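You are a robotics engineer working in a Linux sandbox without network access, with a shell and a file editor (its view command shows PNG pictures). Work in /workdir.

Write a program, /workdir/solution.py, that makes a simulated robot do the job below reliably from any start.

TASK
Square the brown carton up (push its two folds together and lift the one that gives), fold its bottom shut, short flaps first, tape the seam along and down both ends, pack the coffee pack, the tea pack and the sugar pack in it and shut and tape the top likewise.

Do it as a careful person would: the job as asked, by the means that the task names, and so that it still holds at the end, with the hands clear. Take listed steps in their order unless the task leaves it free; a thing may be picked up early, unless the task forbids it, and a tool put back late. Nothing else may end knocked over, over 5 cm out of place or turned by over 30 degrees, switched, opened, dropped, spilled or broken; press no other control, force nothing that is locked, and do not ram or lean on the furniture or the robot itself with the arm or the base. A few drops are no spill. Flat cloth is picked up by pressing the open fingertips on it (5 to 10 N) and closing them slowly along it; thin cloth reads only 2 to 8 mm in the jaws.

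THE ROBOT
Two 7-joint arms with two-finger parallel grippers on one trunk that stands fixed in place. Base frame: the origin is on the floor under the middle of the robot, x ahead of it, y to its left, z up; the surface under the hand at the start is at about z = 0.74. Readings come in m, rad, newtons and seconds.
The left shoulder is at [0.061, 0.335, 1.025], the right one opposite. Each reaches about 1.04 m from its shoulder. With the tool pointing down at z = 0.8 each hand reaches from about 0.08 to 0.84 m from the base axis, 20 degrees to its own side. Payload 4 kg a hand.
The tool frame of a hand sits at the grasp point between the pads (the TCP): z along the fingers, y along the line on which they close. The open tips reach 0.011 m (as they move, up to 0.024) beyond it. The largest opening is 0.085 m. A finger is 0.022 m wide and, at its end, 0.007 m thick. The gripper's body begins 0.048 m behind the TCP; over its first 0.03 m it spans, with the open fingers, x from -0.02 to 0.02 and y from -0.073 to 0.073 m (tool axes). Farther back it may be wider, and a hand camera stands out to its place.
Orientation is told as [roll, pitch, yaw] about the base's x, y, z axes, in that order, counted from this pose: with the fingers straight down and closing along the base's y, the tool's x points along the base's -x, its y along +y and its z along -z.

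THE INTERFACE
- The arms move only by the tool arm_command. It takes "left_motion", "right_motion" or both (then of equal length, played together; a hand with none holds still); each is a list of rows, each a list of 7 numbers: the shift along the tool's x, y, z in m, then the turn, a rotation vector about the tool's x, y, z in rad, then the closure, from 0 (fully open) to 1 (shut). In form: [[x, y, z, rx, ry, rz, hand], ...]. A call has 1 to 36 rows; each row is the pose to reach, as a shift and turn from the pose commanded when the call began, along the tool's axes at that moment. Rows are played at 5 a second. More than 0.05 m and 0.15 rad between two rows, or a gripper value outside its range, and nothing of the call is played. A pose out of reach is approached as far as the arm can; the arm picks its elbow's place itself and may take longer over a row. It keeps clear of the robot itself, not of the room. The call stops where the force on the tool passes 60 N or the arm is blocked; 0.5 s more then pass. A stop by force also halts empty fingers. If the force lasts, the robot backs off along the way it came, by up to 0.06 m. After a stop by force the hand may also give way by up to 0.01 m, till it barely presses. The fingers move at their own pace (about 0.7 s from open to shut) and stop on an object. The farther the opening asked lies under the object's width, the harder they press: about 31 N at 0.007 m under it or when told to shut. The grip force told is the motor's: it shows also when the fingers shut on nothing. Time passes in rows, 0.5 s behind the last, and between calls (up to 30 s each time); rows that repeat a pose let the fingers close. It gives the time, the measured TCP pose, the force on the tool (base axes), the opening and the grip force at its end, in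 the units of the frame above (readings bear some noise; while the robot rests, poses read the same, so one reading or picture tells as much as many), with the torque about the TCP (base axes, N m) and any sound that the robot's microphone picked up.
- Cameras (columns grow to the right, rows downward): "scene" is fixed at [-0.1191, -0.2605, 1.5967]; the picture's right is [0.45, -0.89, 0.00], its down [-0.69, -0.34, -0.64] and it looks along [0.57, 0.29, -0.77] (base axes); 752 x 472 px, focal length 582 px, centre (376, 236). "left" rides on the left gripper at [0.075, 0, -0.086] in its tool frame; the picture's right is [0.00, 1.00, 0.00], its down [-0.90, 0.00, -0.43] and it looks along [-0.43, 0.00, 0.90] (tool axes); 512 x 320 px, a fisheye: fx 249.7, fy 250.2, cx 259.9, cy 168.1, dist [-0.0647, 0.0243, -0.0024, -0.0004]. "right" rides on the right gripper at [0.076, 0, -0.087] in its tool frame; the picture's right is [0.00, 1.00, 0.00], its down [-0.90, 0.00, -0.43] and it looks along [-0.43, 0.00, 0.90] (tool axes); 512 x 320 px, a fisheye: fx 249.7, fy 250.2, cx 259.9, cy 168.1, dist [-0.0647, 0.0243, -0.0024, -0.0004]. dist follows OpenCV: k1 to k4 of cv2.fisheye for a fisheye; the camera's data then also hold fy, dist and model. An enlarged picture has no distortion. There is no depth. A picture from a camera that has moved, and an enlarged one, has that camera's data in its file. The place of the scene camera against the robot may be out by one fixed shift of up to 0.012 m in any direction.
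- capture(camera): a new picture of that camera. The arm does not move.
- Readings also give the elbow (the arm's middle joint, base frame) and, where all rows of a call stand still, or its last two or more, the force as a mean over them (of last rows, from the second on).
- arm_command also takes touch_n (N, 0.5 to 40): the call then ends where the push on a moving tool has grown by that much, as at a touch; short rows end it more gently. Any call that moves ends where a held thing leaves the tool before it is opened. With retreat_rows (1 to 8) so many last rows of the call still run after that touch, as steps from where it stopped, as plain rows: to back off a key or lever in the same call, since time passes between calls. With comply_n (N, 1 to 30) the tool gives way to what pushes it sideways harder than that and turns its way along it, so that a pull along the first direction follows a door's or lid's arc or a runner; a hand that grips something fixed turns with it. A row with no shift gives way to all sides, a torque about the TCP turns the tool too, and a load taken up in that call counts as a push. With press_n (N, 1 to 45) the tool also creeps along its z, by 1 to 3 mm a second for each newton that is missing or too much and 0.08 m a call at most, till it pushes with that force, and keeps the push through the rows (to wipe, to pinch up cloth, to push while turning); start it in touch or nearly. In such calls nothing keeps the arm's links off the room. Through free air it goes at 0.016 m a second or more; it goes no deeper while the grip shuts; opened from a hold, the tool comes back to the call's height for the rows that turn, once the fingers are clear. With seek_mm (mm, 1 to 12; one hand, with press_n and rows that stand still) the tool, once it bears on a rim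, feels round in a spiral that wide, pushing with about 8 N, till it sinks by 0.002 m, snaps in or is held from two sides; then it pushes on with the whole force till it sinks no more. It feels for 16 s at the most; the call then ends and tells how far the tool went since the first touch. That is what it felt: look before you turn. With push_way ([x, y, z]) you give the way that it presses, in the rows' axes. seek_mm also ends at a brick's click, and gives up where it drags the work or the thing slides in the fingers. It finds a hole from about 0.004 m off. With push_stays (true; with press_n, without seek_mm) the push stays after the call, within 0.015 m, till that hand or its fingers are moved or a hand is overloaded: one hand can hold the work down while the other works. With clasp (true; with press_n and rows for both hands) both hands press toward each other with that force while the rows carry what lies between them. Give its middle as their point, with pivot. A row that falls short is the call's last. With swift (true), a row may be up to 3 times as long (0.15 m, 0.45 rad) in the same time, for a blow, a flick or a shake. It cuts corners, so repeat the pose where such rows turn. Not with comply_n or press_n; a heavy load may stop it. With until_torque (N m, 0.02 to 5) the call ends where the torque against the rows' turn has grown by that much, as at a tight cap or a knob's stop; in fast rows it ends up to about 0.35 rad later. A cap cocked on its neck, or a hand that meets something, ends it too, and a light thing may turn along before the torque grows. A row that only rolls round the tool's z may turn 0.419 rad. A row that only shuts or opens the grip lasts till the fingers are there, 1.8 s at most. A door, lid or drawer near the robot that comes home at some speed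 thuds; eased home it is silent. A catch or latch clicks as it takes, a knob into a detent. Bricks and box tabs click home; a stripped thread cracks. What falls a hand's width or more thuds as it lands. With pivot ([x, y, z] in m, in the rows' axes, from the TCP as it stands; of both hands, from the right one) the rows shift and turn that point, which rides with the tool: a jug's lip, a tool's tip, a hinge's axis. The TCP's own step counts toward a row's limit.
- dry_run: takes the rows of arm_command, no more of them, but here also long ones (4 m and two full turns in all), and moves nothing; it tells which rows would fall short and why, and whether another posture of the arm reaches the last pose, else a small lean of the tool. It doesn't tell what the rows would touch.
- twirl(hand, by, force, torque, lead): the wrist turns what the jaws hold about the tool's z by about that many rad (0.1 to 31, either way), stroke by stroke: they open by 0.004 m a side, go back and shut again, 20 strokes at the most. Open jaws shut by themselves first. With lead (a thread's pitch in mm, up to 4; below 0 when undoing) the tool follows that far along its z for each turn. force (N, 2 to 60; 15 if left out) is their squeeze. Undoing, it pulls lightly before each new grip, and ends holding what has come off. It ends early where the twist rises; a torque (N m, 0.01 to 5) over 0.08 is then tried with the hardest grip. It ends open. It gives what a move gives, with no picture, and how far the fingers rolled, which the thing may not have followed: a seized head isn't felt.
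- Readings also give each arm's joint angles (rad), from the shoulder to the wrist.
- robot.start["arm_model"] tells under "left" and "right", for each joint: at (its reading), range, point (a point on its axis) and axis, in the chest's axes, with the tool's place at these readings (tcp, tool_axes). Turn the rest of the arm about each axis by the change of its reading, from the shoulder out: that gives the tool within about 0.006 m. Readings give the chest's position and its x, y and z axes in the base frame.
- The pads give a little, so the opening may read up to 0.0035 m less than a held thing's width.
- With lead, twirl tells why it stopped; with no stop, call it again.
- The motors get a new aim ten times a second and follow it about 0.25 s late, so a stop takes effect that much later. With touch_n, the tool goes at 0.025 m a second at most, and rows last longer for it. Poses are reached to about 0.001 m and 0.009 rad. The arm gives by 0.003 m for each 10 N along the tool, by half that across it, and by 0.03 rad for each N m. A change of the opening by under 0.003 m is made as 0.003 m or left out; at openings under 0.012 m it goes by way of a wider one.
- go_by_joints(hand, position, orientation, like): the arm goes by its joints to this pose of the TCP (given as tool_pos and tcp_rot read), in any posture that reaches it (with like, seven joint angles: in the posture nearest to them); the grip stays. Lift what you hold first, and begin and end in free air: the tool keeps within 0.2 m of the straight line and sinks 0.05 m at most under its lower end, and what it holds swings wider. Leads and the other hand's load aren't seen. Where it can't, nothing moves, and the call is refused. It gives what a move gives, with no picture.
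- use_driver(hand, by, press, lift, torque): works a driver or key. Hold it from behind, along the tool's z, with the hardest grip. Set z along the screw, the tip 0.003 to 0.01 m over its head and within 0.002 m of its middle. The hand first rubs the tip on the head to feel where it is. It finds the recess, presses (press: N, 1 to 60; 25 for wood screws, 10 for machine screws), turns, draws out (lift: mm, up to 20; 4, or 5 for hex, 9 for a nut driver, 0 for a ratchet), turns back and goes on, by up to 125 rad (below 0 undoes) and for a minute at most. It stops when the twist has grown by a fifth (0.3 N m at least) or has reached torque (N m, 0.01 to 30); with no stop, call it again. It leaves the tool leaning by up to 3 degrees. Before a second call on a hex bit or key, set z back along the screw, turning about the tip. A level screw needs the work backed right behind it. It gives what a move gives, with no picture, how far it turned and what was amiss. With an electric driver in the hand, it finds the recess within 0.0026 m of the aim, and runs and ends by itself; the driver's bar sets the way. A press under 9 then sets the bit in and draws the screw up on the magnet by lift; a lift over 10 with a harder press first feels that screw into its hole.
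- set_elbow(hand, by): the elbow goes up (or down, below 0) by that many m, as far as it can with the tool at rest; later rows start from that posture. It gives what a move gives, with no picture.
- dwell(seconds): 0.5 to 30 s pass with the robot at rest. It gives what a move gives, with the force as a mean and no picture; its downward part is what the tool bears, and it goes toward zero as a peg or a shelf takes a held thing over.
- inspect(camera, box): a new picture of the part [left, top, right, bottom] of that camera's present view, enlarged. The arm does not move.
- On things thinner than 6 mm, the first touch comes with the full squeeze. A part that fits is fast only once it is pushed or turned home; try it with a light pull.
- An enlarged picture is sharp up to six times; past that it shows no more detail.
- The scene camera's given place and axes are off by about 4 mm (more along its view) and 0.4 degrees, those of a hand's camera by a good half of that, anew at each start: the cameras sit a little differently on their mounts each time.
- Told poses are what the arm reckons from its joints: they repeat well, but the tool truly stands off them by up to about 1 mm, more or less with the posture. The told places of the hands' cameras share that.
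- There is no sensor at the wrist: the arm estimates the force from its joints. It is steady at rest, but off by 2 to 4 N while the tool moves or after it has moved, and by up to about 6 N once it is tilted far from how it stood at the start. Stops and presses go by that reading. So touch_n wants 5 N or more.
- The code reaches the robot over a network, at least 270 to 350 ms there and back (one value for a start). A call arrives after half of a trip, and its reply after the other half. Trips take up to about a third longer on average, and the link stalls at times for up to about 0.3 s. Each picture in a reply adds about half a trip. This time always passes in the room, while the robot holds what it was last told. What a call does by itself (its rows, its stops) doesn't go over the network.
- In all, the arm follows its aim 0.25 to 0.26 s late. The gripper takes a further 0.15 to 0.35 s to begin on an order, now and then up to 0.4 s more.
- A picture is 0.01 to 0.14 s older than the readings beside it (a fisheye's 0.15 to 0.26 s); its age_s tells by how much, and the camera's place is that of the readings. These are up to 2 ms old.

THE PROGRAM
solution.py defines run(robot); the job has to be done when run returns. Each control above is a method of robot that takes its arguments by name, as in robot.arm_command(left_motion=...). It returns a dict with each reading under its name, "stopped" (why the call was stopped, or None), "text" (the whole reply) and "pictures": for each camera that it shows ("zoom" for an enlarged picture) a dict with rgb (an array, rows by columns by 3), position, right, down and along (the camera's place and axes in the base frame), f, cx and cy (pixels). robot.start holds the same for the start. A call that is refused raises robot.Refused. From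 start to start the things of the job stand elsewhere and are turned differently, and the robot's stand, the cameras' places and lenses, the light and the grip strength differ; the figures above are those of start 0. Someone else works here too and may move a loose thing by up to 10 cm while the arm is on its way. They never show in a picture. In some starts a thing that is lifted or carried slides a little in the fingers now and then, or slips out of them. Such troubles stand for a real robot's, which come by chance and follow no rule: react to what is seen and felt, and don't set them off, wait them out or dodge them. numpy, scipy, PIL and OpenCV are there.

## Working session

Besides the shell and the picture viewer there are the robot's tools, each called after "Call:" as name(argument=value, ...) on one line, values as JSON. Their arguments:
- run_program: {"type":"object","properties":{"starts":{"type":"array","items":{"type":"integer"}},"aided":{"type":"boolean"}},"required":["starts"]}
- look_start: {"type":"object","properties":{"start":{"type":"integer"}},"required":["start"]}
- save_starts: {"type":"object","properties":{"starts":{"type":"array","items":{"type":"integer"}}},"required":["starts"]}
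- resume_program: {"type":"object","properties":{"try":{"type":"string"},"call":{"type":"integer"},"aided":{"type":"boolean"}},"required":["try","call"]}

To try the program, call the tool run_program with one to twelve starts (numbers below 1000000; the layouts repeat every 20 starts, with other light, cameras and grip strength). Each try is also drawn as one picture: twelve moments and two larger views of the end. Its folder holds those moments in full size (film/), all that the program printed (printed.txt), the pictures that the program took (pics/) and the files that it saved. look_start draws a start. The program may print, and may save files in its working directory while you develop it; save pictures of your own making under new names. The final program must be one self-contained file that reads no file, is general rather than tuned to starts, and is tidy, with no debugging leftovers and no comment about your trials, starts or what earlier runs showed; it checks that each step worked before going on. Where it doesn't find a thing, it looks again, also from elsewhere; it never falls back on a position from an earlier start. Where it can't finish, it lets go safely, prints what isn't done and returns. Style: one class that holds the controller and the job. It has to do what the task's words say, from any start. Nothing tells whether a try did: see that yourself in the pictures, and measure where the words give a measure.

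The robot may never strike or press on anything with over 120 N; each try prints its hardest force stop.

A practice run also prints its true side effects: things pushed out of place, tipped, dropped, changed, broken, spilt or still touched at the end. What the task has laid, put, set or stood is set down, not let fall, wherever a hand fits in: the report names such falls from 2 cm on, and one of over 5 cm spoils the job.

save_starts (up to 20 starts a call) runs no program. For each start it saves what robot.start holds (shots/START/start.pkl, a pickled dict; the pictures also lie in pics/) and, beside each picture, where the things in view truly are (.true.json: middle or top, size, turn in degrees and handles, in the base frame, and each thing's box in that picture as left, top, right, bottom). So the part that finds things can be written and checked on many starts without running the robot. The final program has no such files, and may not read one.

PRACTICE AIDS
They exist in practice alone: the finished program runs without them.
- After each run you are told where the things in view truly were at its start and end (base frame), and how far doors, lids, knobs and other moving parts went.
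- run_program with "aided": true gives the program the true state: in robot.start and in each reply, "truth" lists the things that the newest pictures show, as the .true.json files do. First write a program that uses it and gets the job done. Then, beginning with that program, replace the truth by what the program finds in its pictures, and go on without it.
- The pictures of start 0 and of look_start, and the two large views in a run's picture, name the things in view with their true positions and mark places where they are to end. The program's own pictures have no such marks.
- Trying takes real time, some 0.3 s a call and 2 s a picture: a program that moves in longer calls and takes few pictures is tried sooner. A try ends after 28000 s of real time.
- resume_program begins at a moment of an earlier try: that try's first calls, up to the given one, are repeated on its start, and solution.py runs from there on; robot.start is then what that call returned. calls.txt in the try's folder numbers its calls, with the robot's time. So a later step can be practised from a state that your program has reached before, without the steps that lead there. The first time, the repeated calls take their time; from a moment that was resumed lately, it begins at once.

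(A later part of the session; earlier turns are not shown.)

```bash
cd /workdir; tail -n +88 tmp/layouts.txt; python3 -c "
import json,pickle
for i in [1,5]:
    T={}
    for c in ['scene','right','left']:
        for x in json.load(open(f'shots/{i}/pics/000_{c}.true.json'))['things']: T[x['name']]=x
    for n,x in T.items():
        if 'gun' in n or 'tape' in n or 'carton' in n: print(x)
"
```

```text
    coffee pack [0.476, 0.044, 0.76] [0.09, 0.052, 0.04] -29.0 [0.74, 0.78]
    brown carton inside [0.609, -0.11, 0.813] [0.188, 0.128] -131.0 None
    tea pack [0.638, 0.1, 0.759] [0.085, 0.05, 0.038] -83.0 [0.74, 0.778]
    sugar pack [0.743, 0.047, 0.756] [0.088, 0.054, 0.032] 76.0 [0.74, 0.772]
    red tape gun [0.599, -0.511, 0.769] [0.307, 0.125, 0.058] 10.0 [0.74, 0.798]
    serving board [0.63, 0.365, 0.748] [0.236, 0.33, 0.016] -90.0 [0.74, 0.756]
    carton leaflet [0.896, -0.244, 0.873] [0.42, 0.193, 0.265] -96.0 [0.74, 1.005]
START 12 [0.4794, 0.2564, 1.0247] [0.4961, -0.2224, 1.0661] [-0.0001, 0.0001, 1.0247] [-0.3623 -1.3498  2.278 ]
    brown carton [0.547, -0.066, 0.742] [0.2, 0.101, 0.004] -103.0 [0.74, 0.743]
    coffee pack [0.369, 0.11, 0.76] [0.09, 0.052, 0.04] 2.0 [0.74, 0.78]
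    brown carton inside [0.504, -0.056, 0.813] [0.188, 0.128] -103.0 None
    tea pack [0.356, 0.227, 0.759] [0.085, 0.05, 0.038] 166.0 [0.74, 0.778]
    sugar pack [0.531, 0.14, 0.756] [0.088, 0.054, 0.032] -40.0 [0.74, 0.772]
    red tape gun [0.507, -0.392, 0.769] [0.307, 0.125, 0.058] 25.0 [0.74, 0.798]
    serving board [0.48, 0.465, 0.748] [0.236, 0.33, 0.016] -90.0 [0.74, 0.756]
    carton leaflet [0.784, -0.135, 0.873] [0.42, 0.193, 0.265] -90.0 [0.74, 1.005]
START 13 [0.4951, 0.2238, 1.0199] [0.4342, -0.1511, 1.0662] [-0.0002, 0.0001, 1.0249] [ 0.0912 -0.9429  1.5706]
    brown carton [0.538, -0.104, 0.742] [0.2, 0.101, 0.004] -110.0 [0.74, 0.743]
    coffee pack [0.442, 0.057, 0.76] [0.09, 0.052, 0.04] -172.0 [0.74, 0.78]
    brown carton inside [0.496, -0.088, 0.813] [0.188, 0.128] -110.0 None
    tea pack [0.487, 0.193, 0.759] [0.085, 0.05, 0.038] 65.0 [0.74, 0.778]
    sugar pack [0.678, 0.146, 0.756] [0.088, 0.054, 0.032] -170.0 [0.74, 0.772]
    serving board [0.53, 0.415, 0.748] [0.236, 0.33, 0.016] -90.0 [0.74, 0.756]
START 14 [0.5085, 0.1906, 1.0235] [0.4915, -0.2325, 0.9923] [-0.0001, 0.0, 1.0246] [-3.0000e-04  3.4350e-01  1.4883e+00]
    brown carton [0.495, -0.093, 0.742] [0.2, 0.101, 0.004] -93.0 [0.74, 0.743]
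    coffee pack [0.385, 0.126, 0.76] [0.09, 0.052, 0.04] 52.0 [0.74, 0.78]
    brown carton inside [0.451, -0.09, 0.813] [0.188, 0.128] -93.0 None
    tea pack [0.458, 0.24, 0.759] [0.085, 0.05, 0.038] 15.0 [0.74, 0.778]
    sugar pack [0.652, 0.224, 0.756] [0.088, 0.054, 0.032] -135.0 [0.74, 0.772]
    red tape gun [0.626, -0.451, 0.769] [0.307, 0.125, 0.058] 5.0 [0.74, 0.798]
    carton leaflet [0.765, -0.076, 0.873] [0.42, 0.193, 0.265] -84.0 [0.74, 1.005]
    serving board [0.53, 0.465, 0.748] [0.236, 0.33, 0.016] -90.0 [0.74, 0.756]
START 15 [0.4442, 0.1182, 1.0514] [0.5089, -0.3668, 1.0333] [-0.0, -0.0, 1.025] [ 0.0457 -0.7519  1.4975]
    brown carton [0.444, -0.155, 0.742] [0.2, 0.101, 0.004] -100.0 [0.74, 0.743]
    coffee pack [0.368, 0.005, 0.76] [0.09, 0.052, 0.04] 171.0 [0.74, 0.78]
    brown carton inside [0.4, -0.147, 0.813] [0.188, 0.128] -100.0 None
    tea pack [0.556, 0.065, 0.759] [0.085, 0.05, 0.038] -80.0 [0.74, 0.778]
    sugar pack [0.346, 0.099, 0.756] [0.088, 0.054, 0.032] 10.0 [0.74, 0.772]
    carton leaflet [0.752, -0.384, 0.873] [0.42, 0.193, 0.265] -89.0 [0.74, 1.005]
    red tape gun [0.466, -0.589, 0.769] [0.307, 0.125, 0.058] 12.0 [0.74, 0.798]
    serving board [0.48, 0.315, 0.748] [0.236, 0.33, 0.016] -90.0 [0.74, 0.756]
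START 16 [0.5093, 0.1896, 1.0458] [0.4262, -0.1723, 1.0668] [-0.0, 0.0001, 1.0249] [ 0.0927 -0.6391  1.3863]
    brown carton [0.49, -0.103, 0.742] [0.2, 0.101, 0.004] -100.0 [0.74, 0.743]
    coffee pack [0.34, 0.184, 0.76] [0.09, 0.052, 0.04] 42.0 [0.74, 0.78]
    brown carton inside [0.446, -0.096, 0.813] [0.188, 0.128] -100.0 None
    tea pack [0.445, 0.08, 0.759] [0.085, 0.05, 0.038] 96.0 [0.74, 0.778]
    sugar pack [0.553, 0.088, 0.756] [0.088, 0.054, 0.032] -145.0 [0.74, 0.772]
START 17 [0.501, 0.2116, 1.0486] [0.4436, -0.1221, 1.0404] [-0.0002, -0.0, 1.0248] [ 0.2154 -0.9721  1.5712]
    brown carton [0.54, -0.069, 0.742] [0.2, 0.101, 0.004] -91.0 [0.74, 0.743]
    coffee pack [0.39, 0.178, 0.76] [0.09, 0.052, 0.04] 109.0 [0.74, 0.78]
    brown carton inside [0.496, -0.068, 0.813] [0.188, 0.128] -91.0 None
    tea pack [0.508, 0.192, 0.759] [0.085, 0.05, 0.038] -45.0 [0.74, 0.778]
    sugar pack [0.732, 0.132, 0.756] [0.088, 0.054, 0.032] 21.0 [0.74, 0.772]
START 18 [0.5352, 0.0933, 0.9747] [0.4587, -0.2915, 1.0226] [0.0, -0.0002, 1.0249] [0.1071 0.3475 1.5177]
    brown carton [0.442, -0.145, 0.742] [0.2, 0.101, 0.004] -87.0 [0.74, 0.743]
    coffee pack [0.277, 0.098, 0.76] [0.09, 0.052, 0.04] 50.0 [0.74, 0.78]
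    brown carton inside [0.398, -0.147, 0.813] [0.188, 0.128] -87.0 None
    tea pack [0.392, 0.074, 0.759] [0.085, 0.05, 0.038] 136.0 [0.74, 0.778]
    sugar pack [0.576, 0.069, 0.756] [0.088, 0.054, 0.032] 178.0 [0.74, 0.772]
    carton leaflet [0.701, -0.279, 0.873] [0.42, 0.193, 0.265] -91.0 [0.74, 1.005]
    red tape gun [0.423, -0.515, 0.769] [0.307, 0.125, 0.058] -9.0 [0.74, 0.798]
    serving board [0.43, 0.365, 0.748] [0.236, 0.33, 0.016] -90.0 [0.74, 0.756]
START 19 [0.4639, 0.2824, 1.0424] [0.4989, -0.2159, 1.0133] [0.0002, 0.0001, 1.0246] [ 0.2887 -0.6503  1.4567]
    brown carton [0.458, -0.002, 0.742] [0.2, 0.101, 0.004] -81.0 [0.74, 0.743]
    coffee pack [0.4, 0.173, 0.76] [0.09, 0.052, 0.04] 105.0 [0.74, 0.78]
    brown carton inside [0.414, -0.01, 0.813] [0.188, 0.128] -81.0 None
    tea pack [0.643, 0.199, 0.759] [0.085, 0.05, 0.038] -14.0 [0.74, 0.778]
    sugar pack [0.666, -0.033, 0.756] [0.088, 0.054, 0.032] -90.0 [0.74, 0.772]
    red tape gun [0.552, -0.362, 0.769] [0.307, 0.125, 0.058] 5.0 [0.74, 0.798]
    serving board [0.53, 0.465, 0.748] [0.236, 0.33, 0.016] -90.0 [0.74, 0.756]
{'name': 'brown carton', 'centre': [0.387, -0.133, 0.742], 'size': [0.2, 0.101, 0.004], 'yaw': -69.0, 'tilt': 0, 'foot_top_z': [0.74, 0.743], 'box': [97, -30, 181, 73]}
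{'name': 'brown carton inside', 'top': [0.346, -0.149, 0.813], 'size': [0.188, 0.128], 'yaw': -69.0}
{'name': 'brown carton back wall', 'centre': [0.438, -0.264, 0.751], 'moves': 'turns', 'axis': [-0.93, -0.36, 0.0], 'pivot': [0.474, -0.357, 0.749], 'now': 178.0, 'shut_open': [90.0, 0.0], 'box': [19, 12, 113, 127]}
{'name': 'brown carton back bottom flap', 'centre': [0.358, -0.295, 0.751], 'handles': [[0.344, -0.335, 0.751]], 'moves': 'turns', 'axis': [0.36, -0.93, 0.0], 'pivot': [0.391, -0.282, 0.751], 'now': 0.0, 'shut_open': [90.0, 0.0], 'box': [11, -14, 95, 88]}
{'name': 'brown carton left top flap', 'centre': [0.453, -0.075, 0.748], 'handles': [[0.478, -0.065, 0.748]], 'moves': 'turns', 'axis': [-0.36, 0.93, -0.03], 'pivot': [0.42, -0.088, 0.748], 'now': 0.0, 'shut_open': [90.0, 0.0], 'box': [92, 22, 186, 108]}
{'name': 'brown carton back top flap', 'centre': [0.518, -0.232, 0.751], 'handles': [[0.544, -0.222, 0.751]], 'moves': 'turns', 'axis': [-0.36, 0.93, 0.0], 'pivot': [0.485, -0.245, 0.751], 'now': 0.0, 'shut_open': [90.0, 0.0], 'box': [39, 68, 117, 152]}
{'name': 'brown carton front top flap', 'centre': [0.468, -0.102, 0.742], 'handles': [[0.493, -0.092, 0.742]], 'moves': 'turns', 'axis': [0.36, -0.93, 0.0], 'pivot': [0.434, -0.115, 0.742], 'now': 0.0, 'shut_open': [90.0, 0.0], 'box': [90, 27, 187, 121]}
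{'name': 'carton leaflet', 'centre': [0.745, -0.108, 0.873], 'size': [0.42, 0.193, 0.265], 'yaw': -98.0, 'tilt': 0, 'foot_top_z': [0.74, 1.005], 'box': [-3, 163, 257, 373]}
{'name': 'red tape gun', 'centre': [0.53, -0.482, 0.769], 'size': [0.307, 0.125, 0.058], 'yaw': 3.0, 'tilt': 0, 'foot_top_z': [0.74, 0.798], 'handles': [[0.437, -0.504, 0.769]], 'box': [-9, 54, 46, 198]}
{'name': 'brown carton left wall', 'centre': [0.376, -0.105, 0.748], 'moves': 'turns', 'axis': [-0.93, -0.36, 0.0], 'pivot': [0.402, -0.17, 0.749], 'now': 2.0, 'shut_open': [90.0, 0.0], 'box': [68, -28, 178, 77]}
{'name': 'brown carton front bottom flap', 'centre': [0.307, -0.165, 0.742], 'handles': [[0.27, -0.144, 0.742]], 'moves': 'turns', 'axis': [-0.36, 0.93, 0.0], 'pivot': [0.34, -0.152, 0.742], 'now': 0.0, 'shut_open': [90.0, 0.0], 'box': [60, -57, 159, 32]}
{'name': 'brown carton left bottom flap', 'centre': [0.299, -0.135, 0.748], 'handles': [[0.282, -0.166, 0.749]], 'moves': 'turns', 'axis': [0.36, -0.93, 0.03], 'pivot': [0.333, -0.122, 0.748], 'now': 0.0, 'shut_open': [90.0, 0.0], 'box': [59, -56, 159, 34]}
{'name': 'brown carton', 'centre': [0.446, -0.056, 0.742], 'size': [0.2, 0.101, 0.004], 'yaw': -76.0, 'tilt': 0, 'foot_top_z': [0.74, 0.743], 'box': [112, 47, 147, 111]}
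{'name': 'brown carton inside', 'top': [0.403, -0.067, 0.813], 'size': [0.188, 0.128], 'yaw': -76.0}
{'name': 'brown carton back wall', 'centre': [0.48, -0.191, 0.751], 'moves': 'turns', 'axis': [-0.97, -0.24, 0.0], 'pivot': [0.504, -0.288, 0.749], 'now': 178.0, 'shut_open': [90.0, 0.0], 'box': [20, 78, 90, 158]}
{'name': 'brown carton back top flap', 'centre': [0.564, -0.17, 0.751], 'handles': [[0.59, -0.164, 0.751]], 'moves': 'turns', 'axis': [-0.24, 0.97, 0.0], 'pivot': [0.529, -0.179, 0.751], 'now': 0.0, 'shut_open': [90.0, 0.0], 'box': [37, 131, 96, 185]}
{'name': 'brown carton back bottom flap', 'centre': [0.396, -0.212, 0.751], 'handles': [[0.378, -0.25, 0.751]], 'moves': 'turns', 'axis': [0.24, -0.97, 0.0], 'pivot': [0.431, -0.204, 0.751], 'now': 0.0, 'shut_open': [90.0, 0.0], 'box': [11, 47, 75, 122]}
{'name': 'brown carton front top flap', 'centre': [0.53, -0.035, 0.742], 'handles': [[0.556, -0.028, 0.742]], 'moves': 'turns', 'axis': [0.24, -0.97, 0.0], 'pivot': [0.495, -0.043, 0.742], 'now': 0.0, 'shut_open': [90.0, 0.0], 'box': [82, 106, 153, 164]}
{'name': 'carton leaflet', 'centre': [0.766, -0.149, 0.873], 'size': [0.42, 0.193, 0.265], 'yaw': -92.0, 'tilt': 0, 'foot_top_z': [0.74, 1.005], 'box': [-9, 187, 195, 370]}
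{'name': 'brown carton left wall', 'centre': [0.438, -0.026, 0.748], 'moves': 'turns', 'axis': [-0.97, -0.24, 0.0], 'pivot': [0.456, -0.094, 0.749], 'now': 2.0, 'shut_open': [90.0, 0.0], 'box': [62, 49, 145, 133]}
{'name': 'red tape gun', 'centre': [0.457, -0.407, 0.769], 'size': [0.307, 0.125, 0.058], 'yaw': 0.0, 'tilt': 0, 'foot_top_z': [0.74, 0.798], 'handles': [[0.364, -0.425, 0.769]], 'box': [-9, 77, 30, 186]}
{'name': 'brown carton left top flap', 'centre': [0.518, -0.006, 0.748], 'handles': [[0.545, 0.0, 0.748]], 'moves': 'turns', 'axis': [-0.24, 0.97, -0.03], 'pivot': [0.484, -0.015, 0.748], 'now': 0.0, 'shut_open': [90.0, 0.0], 'box': [82, 104, 151, 163]}
{'name': 'brown carton front bottom flap', 'centre': [0.362, -0.077, 0.742], 'handles': [[0.328, -0.052, 0.742]], 'moves': 'turns', 'axis': [-0.24, 0.97, 0.0], 'pivot': [0.397, -0.068, 0.742], 'now': 0.0, 'shut_open': [90.0, 0.0], 'box': [52, 13, 130, 89]}
{'name': 'brown carton left bottom flap', 'centre': [0.359, -0.047, 0.748], 'handles': [[0.338, -0.075, 0.749]], 'moves': 'turns', 'axis': [0.24, -0.97, 0.03], 'pivot': [0.393, -0.038, 0.748], 'now': 0.0, 'shut_open': [90.0, 0.0], 'box': [53, 15, 130, 90]}
```

Call:
look_start(start=5)

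```text
time: 0.0
left_tool_pos: [0.4768, 0.2599, 1.0375]
left_tcp_rot: [0.002, 0.0, 0.0]
left_force: [0.0, 0.0, 0.0]
left_ft_torque: [0.0, 0.0, 0.0]
left_gripper_width: 0.0853
left_grip_force: 0.1
left_joint angles: [-0.51, 0.466, -1.031, 1.522, 0.405, 1.382, 2.59]
left_elbow: [0.2169, 0.4267, 1.4031]
right_tool_pos: [0.5082, -0.1933, 1.0164]
right_tcp_rot: [0.0, -0.002, 0.0]
right_force: [0.0, 0.0, 0.0]
right_ft_torque: [0.0, 0.0, 0.0]
right_gripper_width: 0.0853
right_grip_force: 0.0
right_joint angles: [-0.236, 0.552, -0.887, 1.421, 0.428, 1.368, 2.478]
right_elbow: [0.2679, -0.3881, 1.3861]
chest position: [-0.0, 0.0, 1.0249]
chest axes: [[1.0, 0.0, 0.0], [0.0, 1.0, 0.0], [0.0, 0.0, 1.0]]
pictures: runs/002_start5/pics/000_scene.png, runs/002_start5/pics/000_right.png, runs/002_start5/pics/000_left.png
```

```bash
cd /workdir; cat > solution.py <<'EOF'
import numpy as np
def run(robot):
    print([m for m in dir(robot) if not m.startswith('_')])
    r = robot.inspect(camera="scene", box=[460, 30, 752, 300])
    print(r['text'])
    r = robot.inspect(camera="scene", box=[460, 200, 752, 470])
    r = robot.inspect(camera="scene", box=[530, 110, 660, 240])
    r = robot.inspect(camera="scene", box=[600, 160, 752, 340])
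    r = robot.inspect(camera="scene", box=[460, 140, 620, 360])
    print(r.keys())
    print(robot.start.get('truth'))
EOF
```

```text
(no output)
```

Call:
run_program(starts=[2], aided=true)

```text
start 2: the program ran to its end; ended at 3 s after 5 calls; force stops 0; side effects: none; picture: runs/003_start2/film.png
truly, at the start (base frame, m): brown carton middle [0.597, -0.014, 0.742], turned -86.0 degrees; coffee pack middle [0.437, 0.176, 0.76], turned 91.0 degrees; brown carton inside top [0.552, -0.017, 0.813], turned -86.0 degrees; tea pack middle [0.696, 0.23, 0.759], turned -75.0 degrees; sugar pack middle [0.563, 0.228, 0.756], turned -179.0 degrees; brown carton back bottom flap middle [0.52, -0.16, 0.751], turned to 0.0 degrees (shut 90.0, open 0.0); brown carton front bottom flap middle [0.511, -0.02, 0.742], turned to 0.0 degrees (shut 90.0, open 0.0); brown carton left bottom flap middle [0.513, 0.01, 0.748], turned to 0.0 degrees (shut 90.0, open 0.0); brown carton right bottom flap middle [0.526, -0.189, 0.744], turned to -0.0 degrees (shut 90.0, open 0.0); brown carton back wall middle [0.607, -0.154, 0.751], turned to 178.0 degrees (shut 90.0, open 0.0); brown carton left wall middle [0.595, 0.016, 0.748], turned to 2.0 degrees (shut 90.0, open 0.0); brown carton right wall middle [0.609, -0.184, 0.744], turned to 2.0 degrees (shut 90.0, open 0.0); serving board middle [0.58, 0.515, 0.748], turned -90.0 degrees; red tape gun middle [0.537, -0.336, 0.769], turned 3.0 degrees; brown carton back top flap middle [0.693, -0.148, 0.751], turned to 0.0 degrees (shut 90.0, open 0.0); brown carton left top flap middle [0.677, 0.022, 0.748], turned to 0.0 degrees (shut 90.0, open 0.0)
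truly, at the end (base frame, m): brown carton middle [0.597, -0.014, 0.742], turned -86.0 degrees; coffee pack middle [0.437, 0.176, 0.76], turned 91.0 degrees; brown carton inside top [0.552, -0.017, 0.813], turned -86.0 degrees; tea pack middle [0.696, 0.23, 0.759], turned -75.0 degrees; sugar pack middle [0.563, 0.228, 0.756], turned -179.0 degrees; brown carton back bottom flap middle [0.52, -0.16, 0.751], turned to 0.0 degrees (shut 90.0, open 0.0); brown carton front bottom flap middle [0.511, -0.02, 0.742], turned to 0.0 degrees (shut 90.0, open 0.0); brown carton left bottom flap middle [0.513, 0.01, 0.748], turned to 0.0 degrees (shut 90.0, open 0.0); brown carton right bottom flap middle [0.526, -0.189, 0.744], turned to -0.0 degrees (shut 90.0, open 0.0); brown carton back wall middle [0.607, -0.154, 0.751], turned to 178.0 degrees (shut 90.0, open 0.0); brown carton left wall middle [0.595, 0.016, 0.748], turned to 2.0 degrees (shut 90.0, open 0.0); brown carton right wall middle [0.609, -0.184, 0.744], turned to 2.0 degrees (shut 90.0, open 0.0); serving board middle [0.58, 0.515, 0.748], turned -90.0 degrees; red tape gun middle [0.537, -0.336, 0.769], turned 3.0 degrees; brown carton back top flap middle [0.693, -0.148, 0.751], turned to 0.0 degrees (shut 90.0, open 0.0); brown carton left top flap middle [0.677, 0.022, 0.748], turned to 0.0 degrees (shut 90.0, open 0.0)
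truly, parts that move: brown carton back bottom flap turns from 90 (shut) to 0 (open) degrees: 0 at the start, 0 to 0 on the way, 0 at the end; brown carton front bottom flap turns from 90 (shut) to 0 (open) degrees: 0 at the start, 0 to 0 on the way, 0 at the end; brown carton left bottom flap turns from 90 (shut) to 0 (open) degrees: 0 at the start, 0 to 0 on the way, 0 at the end; brown carton right bottom flap turns from 90 (shut) to 0 (open) degrees: -0 at the start, -0 to -0 on the way, -0 at the end; brown carton back wall turns from 90 (shut) to 0 (open) degrees: 178 at the start, 178 to 178 on the way, 178 at the end; brown carton left wall turns from 90 (shut) to 0 (open) degrees: 2 at the start, 2 to 2 on the way, 2 at the end; brown carton right wall turns from 90 (shut) to 0 (open) degrees: 2 at the start, 2 to 2 on the way, 2 at the end; brown carton back top flap turns from 90 (shut) to 0 (open) degrees: 0 at the start, 0 to 0 on the way, 0 at the end
696, 0.23, 0.759], 'size': [0.085, 0.05, 0.038], 'yaw': -75.0, 'tilt': 0, 'foot_top_z': [0.74, 0.778]}, {'name': 'sugar pack', 'centre': [0.563, 0.228, 0.756], 'size': [0.088, 0.054, 0.032], 'yaw': -179.0, 'tilt': 0, 'foot_top_z': [0.74, 0.772]}, {'name': 'brown carton back bottom flap', 'centre': [0.52, -0.16, 0.751], 'handles': [[0.495, -0.194, 0.751]], 'moves': 'turns', 'axis': [0.07, -1.0, 0.0], 'pivot': [0.556, -0.157, 0.751], 'now': 0.0, 'shut_open': [90.0, 0.0]}, {'name': 'brown carton front bottom flap', 'centre': [0.511, -0.02, 0.742], 'handles': [[0.481, 0.01, 0.742]], 'moves': 'turns', 'axis': [-0.07, 1.0, 0.0], 'pivot': [0.546, -0.018, 0.742], 'now': 0.0, 'shut_open': [90.0, 0.0]}, {'name': 'brown carton left bottom flap', 'centre': [0.513, 0.01, 0.748], 'handles': [[0.487, -0.014, 0.749]], 'moves':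 'turns', 'axis': [0.07, -1.0, 0.03], 'pivot': [0.548, 0.013, 0.748], 'now': 0.0, 'shut_open': [90.0, 0.0]}, {'name': 'brown carton right bottom flap', 'centre': [0.526, -0.189, 0.744], 'handles': [[0.498, -0.169, 0.743]], 'moves': 'turns', 'axis': [-0.07, 1.0, -0.03], 'pivot': [0.562, -0.187, 0.744], 'now': -0.0, 'shut_open': [90.0, 0.0]}, {'name': 'brown carton back wall', 'centre': [0.607, -0.154, 0.751], 'moves': 'turns', 'axis': [-1.0, -0.07, 0.0], 'pivot': [0.613, -0.253, 0.749], 'now': 178.0, 'shut_open': [90.0, 0.0]}, {'name': 'brown carton left wall', 'centre': [0.595, 0.016, 0.748], 'moves': 'turns', 'axis': [-1.0, -0.07, 0.0], 'pivot': [0.6, -0.054, 0.749], 'now': 2.0, 'shut_open': [90.0, 0.0]}, {'name': 'brown carton right wall', 'centre': [0.609, -0.184, 0.744], 'moves': 'turns', 'axis': [-1.0, -0.07, 0.0], 'pivot': [0.604, -0.114, 0.743], 'now': 2.0, 'shut_open': [90.0, 0.0]}, {'name': 'serving board', 'centre': [0.58, 0.515, 0.748], 'size': [0.236, 0.33, 0.016], 'yaw': -90.0, 'tilt': 0, 'foot_top_z': [0.74, 0.756]}, {'name': 'red tape gun', 'centre': [0.537, -0.336, 0.769], 'size': [0.307, 0.125, 0.058], 'yaw': 3.0, 'tilt': 0, 'foot_top_z': [0.74, 0.798], 'handles': [[0.444, -0.358, 0.769]]}, {'name': 'brown carton back top flap', 'centre': [0.693, -0.148, 0.751], 'handles': [[0.72, -0.146, 0.751]], 'moves': 'turns', 'axis': [-0.07, 1.0, 0.0], 'pivot': [0.657, -0.15, 0.751], 'now': 0.0, 'shut_open': [90.0, 0.0]}, {'name': 'brown carton left top flap', 'centre': [0.677, 0.022, 0.748], 'handles': [[0.704, 0.024, 0.748]], 'moves': 'turns', 'axis': [-0.07, 1.0, -0.03], 'pivot': [0.642, 0.019, 0.748], 'now': 0.0, 'shut_open': [90.0, 0.0]}]
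```

```bash
cd /workdir; ls -R runs/003_start2; cat runs/003_start2/calls.txt; head -c 1500 runs/003_start2/printed.txt; python3 -c "
from PIL import Image
import glob
for f in sorted(glob.glob('runs/003_start2/pics/*.png')): print(f, Image.open(f).size)"
```

```text
runs/003_start2:
calls.txt
film
film.png
pics
printed.txt
solution.py

runs/003_start2/film:
00_0s.png
01_0s.png
02_0s.png
03_0s.png
04_0s.png
05_0s.png
06_3s.png
07_3s.png
08_3s.png
09_3s.png
10_3s.png
11_3s.png

runs/003_start2/pics:
000_left.json
000_left.png
000_right.json
000_right.png
000_scene.json
000_scene.png
001_zoom.json
001_zoom.png
002_zoom.json
002_zoom.png
003_zoom.json
003_zoom.png
004_zoom.json
004_zoom.png
005_zoom.json
005_zoom.png
1 0.3 s inspect
2 0.8 s inspect
3 1.4 s inspect
4 2.0 s inspect
5 2.6 s inspect
['Refused', 'start']
1.75 times; it has an f, cx and cy of its own
dict_keys(['stopped', 'text', '2.15 times; it has an f, cx and cy of its own', 'truth', 'pictures'])
[{'name': 'brown carton', 'centre': [0.597, -0.014, 0.742], 'size': [0.2, 0.101, 0.004], 'yaw': -86.0, 'tilt': 0, 'foot_top_z': [0.74, 0.743]}, {'name': 'coffee pack', 'centre': [0.437, 0.176, 0.76], 'size': [0.09, 0.052, 0.04], 'yaw': 91.0, 'tilt': 0, 'foot_top_z': [0.74, 0.78]}, {'name': 'brown carton inside', 'top': [0.552, -0.017, 0.813], 'size': [0.188, 0.128], 'yaw': -86.0}, {'name': 'tea pack', 'centre': [0.696, 0.23, 0.759], 'size': [0.085, 0.05, 0.038], 'yaw': -75.0, 'tilt': 0, 'foot_top_z': [0.74, 0.778]}, {'name': 'sugar pack', 'centre': [0.563, 0.228, 0.756], 'size': [0.088, 0.054, 0.032], 'yaw': -179.0, 'tilt': 0, 'foot_top_z': [0.74, 0.772]}, {'name': 'brown carton back bottom flap', 'centre': [0.52, -0.16, 0.751], 'handles': [[0.495, -0.194, 0.751]], 'moves': 'turns', 'axis': [0.07, -1.0, 0.0], 'pivot':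 [0.556, -0.157, 0.751], 'now': 0.0, 'shut_open': [90.0, 0.0]}, {'name': 'brown carton front bottom flap', 'centre': [0.511, -0.02, 0.742], 'handles': [[0.481, 0.01, 0.742]], 'moves': 'turns', 'axis': [-0.07, 1.0, 0.0], 'pivot': [0.546, -0.018, 0.742], 'now': 0.0, 'shut_open': [90.0, 0.0]}, {'name': 'brown carton left bottom flap', 'centre': [0.513, 0.01, 0.748], 'handles': [[0.487, -0.014, 0.749]], 'moves': 'turns', 'axis': [0.07, -1.0, 0.03], 'pivot': [0.548, 0.013, 0.748], 'now': 0.0, 'shut_openruns/003_start2/pics/000_left.png (512, 320)
runs/003_start2/pics/000_right.png (512, 320)
runs/003_start2/pics/000_scene.png (752, 472)
runs/003_start2/pics/001_zoom.png (752, 472)
runs/003_start2/pics/002_zoom.png (752, 472)
runs/003_start2/pics/003_zoom.png (752, 472)
runs/003_start2/pics/004_zoom.png (752, 472)
runs/003_start2/pics/005_zoom.png (752, 472)
```

View /workdir/runs/003_start2/film.png

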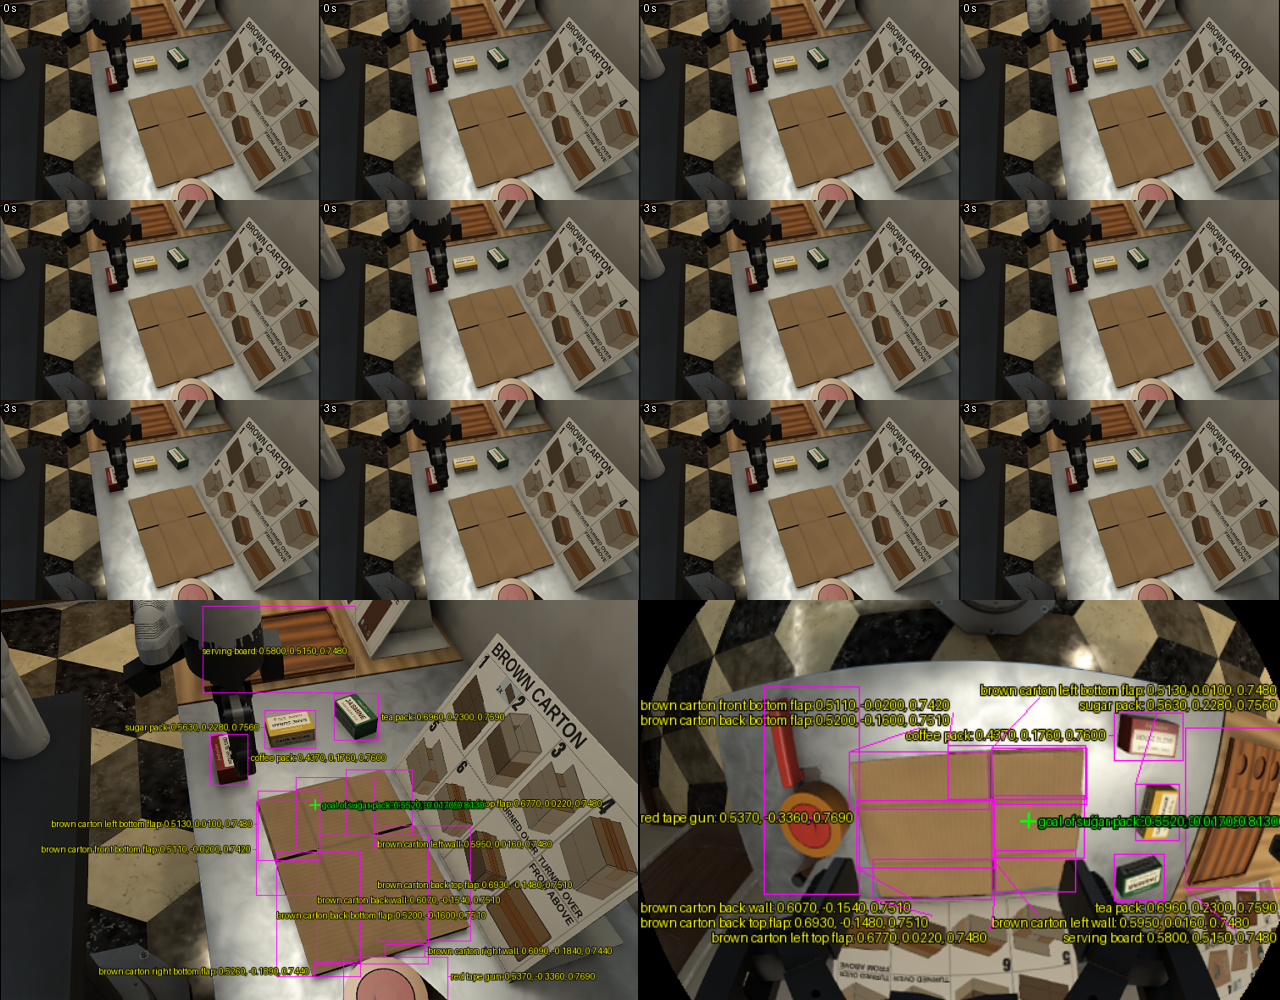

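```bash
cd /workdir; cat > lib.py <<'EOF'
import json, numpy as np, cv2
from PIL import Image
def load(f):
    d=json.load(open(f.replace('.png','.json')))
    d={k:(np.array(v) if isinstance(v,list) else v) for k,v in d.items()}
    d['rgb']=np.array(Image.open(f).convert('RGB'))
    return d
def project(c,P):
    P=np.asarray(P,float); d=P-c['position']
    x=d@c['right']; y=d@c['down']; z=d@c['along']
    if c.get('model')=='fisheye':
        r=np.hypot(x,y); th=np.arctan2(r,z); k=c['dist']
        td=th*(1+k[0]*th**2+k[1]*th**4+k[2]*th**6+k[3]*th**8)
        s=td/np.maximum(r,1e-9)
        return np.stack([c['cx']+c['f']*x*s,c['cy']+c['fy']*y*s],-1)
    return np.stack([c['cx']+c['f']*x/z,c['cy']+c['f']*y/z],-1)
def plane(c,O,U,V,w,h,res):
    u,v=np.meshgrid(np.arange(int(w/res))*res,np.arange(int(h/res))*res)
    P=np.array(O)+u[...,None]*np.array(U)+v[...,None]*np.array(V)
    q=project(c,P).astype(np.float32)
    return cv2.remap(c['rgb'],q[...,0],q[...,1],cv2.INTER_CUBIC)
def montage(fs,cols,out,scale=1):
    ims=[Image.open(f).convert('RGB') if isinstance(f,str) else Image.fromarray(f) for f in fs]
    w=max(i.width for i in ims);h=max(i.height for i in ims)
    W=Image.new('RGB',(w*cols,h*((len(ims)+cols-1)//cols)))
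    for k,i in enumerate(ims): W.paste(i,((k%cols)*w,(k//cols)*h))
    if scale!=1: W=W.resize((int(W.width*scale),int(W.height*scale)),Image.LANCZOS)
    W.save(out)
EOF
python3 -c "
from lib import *
montage([f'runs/003_start2/pics/00{i}_zoom.png' for i in (1,2,3,4)],2,'tmp/a.png')"
```

```text
(no output)
```

View /workdir/tmp/a.png

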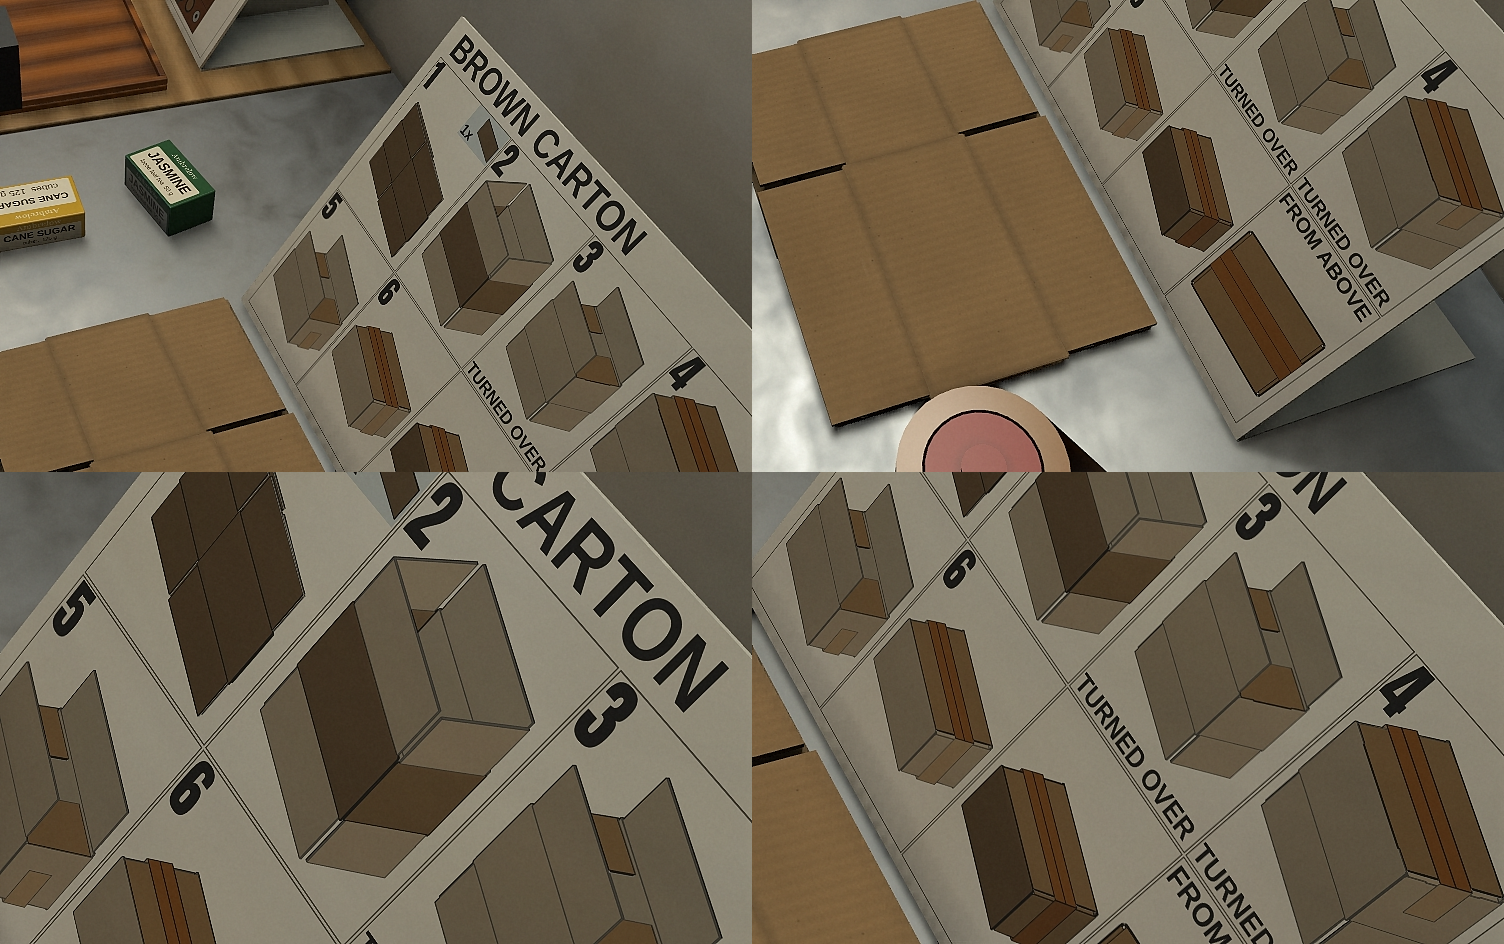

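```bash
cd /workdir; mkdir -p dev; cat > dev/base0.py <<'EOF'
import numpy as np, cv2
from scipy.spatial.transform import Rotation as Rot
R0=np.diag([-1.,1.,-1.])
A=lambda *a: np.array(a,float)
def unit(v): v=np.asarray(v,float); return v/np.linalg.norm(v)
def rot(ax,a): return Rot.from_rotvec(unit(ax)*a).as_matrix()
def frame(z,y):
    z=unit(z); y=np.asarray(y,float); y=unit(y-z*(y@z)); return np.column_stack([np.cross(y,z),y,z])
def rpy(r): return Rot.from_euler('xyz',r).as_matrix()@R0
X,Y,Z=np.eye(3)
D=np.radians
class B:
    def __init__(s,robot):
        s.r=robot; s.last=dict(robot.start); s.p={}; s.R={}; s.g={}
        for h in ('left','right'):
            s.sync(h); s.g[h]=float(np.clip(1-s.last[h+'_gripper_width']/0.085,0,1))
            if s.last[h+'_grip_force']>5: s.g[h]=1.
    def sync(s,h):
        s.p[h]=np.array(s.last[h+'_tool_pos']); s.R[h]=rpy(s.last[h+'_tcp_rot'])
    def take(s,r):
        s.last.update(r); return r
    def play(s,paths,**kw):
        n=max(len(v) for v in paths.values())
        paths={h:v+[v[-1]]*(n-len(v)) for h,v in paths.items()}
        for i in range(0,n,36):
            a={}
            for h,v in paths.items():
                a[h+'_motion']=[[*map(float,s.R[h].T@(p-s.p[h])),*map(float,Rot.from_matrix(s.R[h].T@R).as_rotvec()),float(g)] for p,R,g in v[i:i+36]]
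            r=s.take(s.r.arm_command(**a,**kw))
            for h,v in paths.items():
                s.p[h],s.R[h],s.g[h]=v[i:i+36][-1]
            if r['stopped']:
                print('STOP',r['stopped'])
                for h in paths: s.sync(h)
                break
        return r
    def line(s,a,b,v=0.04,w=0.13):
        rv=Rot.from_matrix(b[1]@a[1].T).as_rotvec()
        n=max(1,int(np.ceil(max(np.linalg.norm(b[0]-a[0])/v,np.linalg.norm(rv)/w))))
        return [(a[0]+(b[0]-a[0])*k/n,Rot.from_rotvec(rv*k/n).as_matrix()@a[1],b[2]) for k in range(1,n+1)]
    def path(s,h,*ways,v=0.04,w=0.13):
        cur=(s.p[h],s.R[h],s.g[h]); out=[]
        for wy in ways:
            wy=tuple(wy)+(None,)*(3-len(wy))
            nx=tuple(c if x is None else x for c,x in zip(cur,wy))
            nx=(np.asarray(nx[0],float),nx[1],nx[2])
            out+=s.line(cur,nx,v,w); cur=nx
        return out
    def move(s,h,p=None,R=None,g=None,v=0.04,w=0.13,**kw):
        return s.play({h:s.path(h,(p,R,g),v=v,w=w)},**kw)
    def show(s,tag=''):
        L=s.last; print(tag,'t',L['time'],*[f"| {h[0]} p{L[h+'_tool_pos']} r{L[h+'_tcp_rot']} F{L[h+'_force']} T{L[h+'_ft_torque']} w{L[h+'_gripper_width']} gf{L[h+'_grip_force']}" for h in ('left','right')])
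    def truth(s): return {t['name']:t for t in s.last.get('truth',[])}
    def cam_to(s,h,eye,target,up):
        "hand camera at eye looking at target"
        al=unit(np.asarray(target)-eye); ri=unit(np.cross(al,up)); dn=np.cross(al,ri)
        Cw=np.column_stack([ri,dn,al]); Ct=np.array([[0,1,0],[-.903,0,-.4296],[-.4296,0,.903]]).T
        R=Rot.from_matrix(Cw@Ct.T).as_matrix()
        return eye-R@A(.0755,0,-.0865),R
EOF
cat > mk.sh <<'EOF'
#!/bin/bash
cat dev/base0.py dev/$1 > solution.py
EOF
chmod +x mk.sh
cat > dev/e1.py <<'EOF'
def run(robot):
    b=B(robot); G=A(0.457,-0.407,0.769)
    robot.inspect(camera='scene',box=[560,100,752,320])
    h='right'
    for eye,tg,up in [(G+A(0.0,0,0.30),G,-X),(G+A(0.1,0,0.17),G+A(0.1,0,0),-X),(G+A(-0.03,0,0.17),G+A(-0.03,0,0),-X),
                      (G+A(0.1,0.15,0.15),G+A(0.1,0,0),-X),(G+A(0.1,-0.15,0.15),G+A(0.1,0,0),-X),(G+A(0.2,0.0,0.2),G+A(0.1,0,0),-X)]:
        p,R=b.cam_to(h,eye,tg,up)
        r=b.move(h,p,R,0.0); print(r['text']); print(r['pictures'].keys())
        robot.inspect(camera=h,box=[140,80,380,230])
EOF
./mk.sh e1.py
```

```text
(no output)
```

Call:
run_program(starts=[5])

```text
start 5: the program ran to its end; ended at 16 s after 13 calls; force stops 0; side effects: none; picture: runs/004_start5/film.png
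truly, at the start (base frame, m): brown carton middle [0.446, -0.056, 0.742], turned -76.0 degrees; coffee pack middle [0.324, 0.219, 0.76], turned 125.0 degrees; brown carton inside top [0.403, -0.067, 0.813], turned -76.0 degrees; tea pack middle [0.453, 0.131, 0.759], turned -40.0 degrees; sugar pack middle [0.668, 0.156, 0.756], turned 117.0 degrees; brown carton back wall middle [0.48, -0.191, 0.751], turned to 178.0 degrees (shut 90.0, open 0.0); brown carton back top flap middle [0.564, -0.17, 0.751], turned to 0.0 degrees (shut 90.0, open 0.0); brown carton back bottom flap middle [0.396, -0.212, 0.751], turned to 0.0 degrees (shut 90.0, open 0.0); brown carton front top flap middle [0.53, -0.035, 0.742], turned to 0.0 degrees (shut 90.0, open 0.0); carton leaflet middle [0.766, -0.149, 0.873], turned -92.0 degrees; brown carton left wall middle [0.438, -0.026, 0.748], turned to 2.0 degrees (shut 90.0, open 0.0); red tape gun middle [0.457, -0.407, 0.769], turned 0.0 degrees; brown carton left top flap middle [0.518, -0.006, 0.748], turned to 0.0 degrees (shut 90.0, open 0.0); brown carton front bottom flap middle [0.362, -0.077, 0.742], turned to 0.0 degrees (shut 90.0, open 0.0); brown carton left bottom flap middle [0.359, -0.047, 0.748], turned to 0.0 degrees (shut 90.0, open 0.0); serving board middle [0.48, 0.465, 0.748], turned -90.0 degrees
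truly, at the end (base frame, m): brown carton middle [0.446, -0.056, 0.742], turned -76.0 degrees; coffee pack middle [0.324, 0.219, 0.76], turned 125.0 degrees; brown carton inside top [0.403, -0.067, 0.813], turned -76.0 degrees; tea pack middle [0.453, 0.131, 0.759], turned -40.0 degrees; sugar pack middle [0.668, 0.156, 0.756], turned 117.0 degrees; red tape gun middle [0.457, -0.407, 0.769], turned 0.0 degrees; brown carton right top flap middle [0.567, -0.2, 0.744], turned to -0.0 degrees (shut 90.0, open 0.0); brown carton right wall middle [0.487, -0.221, 0.744], turned to 2.0 degrees (shut 90.0, open 0.0); brown carton back top flap middle [0.564, -0.17, 0.751], turned to 0.0 degrees (shut 90.0, open 0.0); brown carton back wall middle [0.48, -0.191, 0.751], turned to 178.0 degrees (shut 90.0, open 0.0); brown carton right bottom flap middle [0.407, -0.241, 0.744], turned to -0.0 degrees (shut 90.0, open 0.0); brown carton back bottom flap middle [0.396, -0.212, 0.751], turned to 0.0 degrees (shut 90.0, open 0.0); carton leaflet middle [0.766, -0.149, 0.873], turned -92.0 degrees; serving board middle [0.48, 0.465, 0.748], turned -90.0 degrees; brown carton left top flap middle [0.518, -0.006, 0.748], turned to 0.0 degrees (shut 90.0, open 0.0); brown carton left wall middle [0.438, -0.026, 0.748], turned to 2.0 degrees (shut 90.0, open 0.0)
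truly, parts that move: brown carton back wall turns from 90 (shut) to 0 (open) degrees: 178 at the start, 178 to 178 on the way, 178 at the end; brown carton back top flap turns from 90 (shut) to 0 (open) degrees: 0 at the start, 0 to 0 on the way, 0 at the end; brown carton back bottom flap turns from 90 (shut) to 0 (open) degrees: 0 at the start, 0 to 0 on the way, 0 at the end; brown carton front top flap turns from 90 (shut) to 0 (open) degrees: 0 at the start, 0 to 0 on the way, 0 at the end; brown carton left wall turns from 90 (shut) to 0 (open) degrees: 2 at the start, 2 to 2 on the way, 2 at the end; brown carton left top flap turns from 90 (shut) to 0 (open) degrees: 0 at the start, 0 to 0 on the way, 0 at the end; brown carton front bottom flap turns from 90 (shut) to 0 (open) degrees: 0 at the start, 0 to 0 on the way, 0 at the end; brown carton left bottom flap turns from 90 (shut) to 0 (open) degrees: 0 at the start, 0 to 0 on the way, 0 at the end
grip_force: 0.1
left_joint angles: [-0.51, 0.466, -1.031, 1.522, 0.405, 1.382, 2.59]
left_elbow: [0.2161, 0.427, 1.4031]
right_tool_pos: [0.5881, -0.3347, 0.8408]
right_tcp_rot: [-0.835, 0.309, -0.326]
right_force: [0.9, -1.7, -0.5]
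right_ft_torque: [-0.17, 0.14, -0.14]
right_gripper_width: 0.0853
right_grip_force: 0.0
right_joint angles: [0.173, 1.276, -0.375, 0.709, 0.831, 1.965, 2.529]
right_elbow: [0.457, -0.2669, 1.1491]
right joints allow a turn about the tool's z of: [6.109, -0.524]
chest position: [-0.0, 0.0, 1.0249]
chest axes: [[1.0, 0.0001, 0.0], [-0.0001, 1.0, 0.0], [0.0, 0.0, 1.0]]
dict_keys([])
time: 13.3
left_tool_pos: [0.4768, 0.2598, 1.0376]
left_tcp_rot: [0.002, -0.002, 0.0]
left_force: [-0.1, 1.4, 0.8]
left_ft_torque: [-0.31, 0.01, -0.02]
left_gripper_width: 0.0853
left_grip_force: 0.0
left_joint angles: [-0.51, 0.466, -1.031, 1.522, 0.405, 1.382, 2.59]
left_elbow: [0.2168, 0.427, 1.403]
right_tool_pos: [0.5862, -0.4419, 0.84]
right_tcp_rot: [0.426, 0.408, 0.171]
right_force: [0.6, 1.9, -0.4]
right_ft_torque: [-0.17, 0.25, 0.16]
right_gripper_width: 0.0853
right_grip_force: 0.1
right_joint angles: [-0.572, 1.473, -1.541, 0.623, 1.063, 2.047, 3.053]
right_elbow: [0.405, -0.5661, 1.0731]
right hand out of reach, approached as far as the arm can: row 10 (row 10: joint 6, 7 at its end (1 is at the shoulder); short by 0.004 m and 0.035 rad)
right joints allow a turn about the tool's z of: [6.283, 0.0]
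chest position: [-0.0, 0.0, 1.0249]
chest axes: [[1.0, -0.0001, 0.0], [0.0001, 1.0, 0.0], [0.0, 0.0, 1.0]]
dict_keys([])
time: 15.0
left_tool_pos: [0.4769, 0.2597, 1.0375]
left_tcp_rot: [0.0, -0.002, 0.0]
left_force: [-0.1, 1.7, 0.2]
left_ft_torque: [-0.36, -0.04, -0.1]
left_gripper_width: 0.0853
left_grip_force: 0.0
left_joint angles: [-0.508, 0.466, -1.031, 1.522, 0.405, 1.382, 2.59]
left_elbow: [0.2168, 0.427, 1.403]
right_tool_pos: [0.5915, -0.431, 0.838]
right_tcp_rot: [0.318, 0.484, 0.122]
right_force: [1.8, -0.6, -1.8]
right_ft_torque: [0.16, 0.59, 0.21]
right_gripper_width: 0.0853
right_grip_force: 0.0
right_joint angles: [-0.471, 1.421, -1.307, 0.541, 0.949, 2.049, 3.06]
right_elbow: [0.425, -0.5281, 1.0941]
right hand out of reach, approached as far as the arm can: row 2 (row 2: joint 6, 7 at its end (1 is at the shoulder); short by 0.013 m and 0.122 rad)
right joints allow a turn about the tool's z of: [6.283, 0.0]
chest position: [-0.0, 0.0, 1.0249]
chest axes: [[1.0, 0.0001, 0.0], [-0.0001, 1.0, 0.0], [0.0, 0.0, 1.0]]
dict_keys([])
```

```bash
cd /workdir; ls runs/004_start5/pics; python3 -c "
from lib import *
import glob
f=sorted(glob.glob('runs/004_start5/pics/*zoom.png'));print([Image.open(x).size for x in f])
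montage(f[1:]+f[:1],3,'tmp/a.png',0.9)"
```

```text
000_left.json
000_left.png
000_right.json
000_right.png
000_scene.json
000_scene.png
001_zoom.json
001_zoom.png
003_zoom.json
003_zoom.png
005_zoom.json
005_zoom.png
008_zoom.json
008_zoom.png
010_zoom.json
010_zoom.png
013_zoom.json
013_zoom.png
015_zoom.json
015_zoom.png
[(752, 472), (512, 512), (512, 512), (512, 512), (512, 512), (512, 512), (512, 512)]
```

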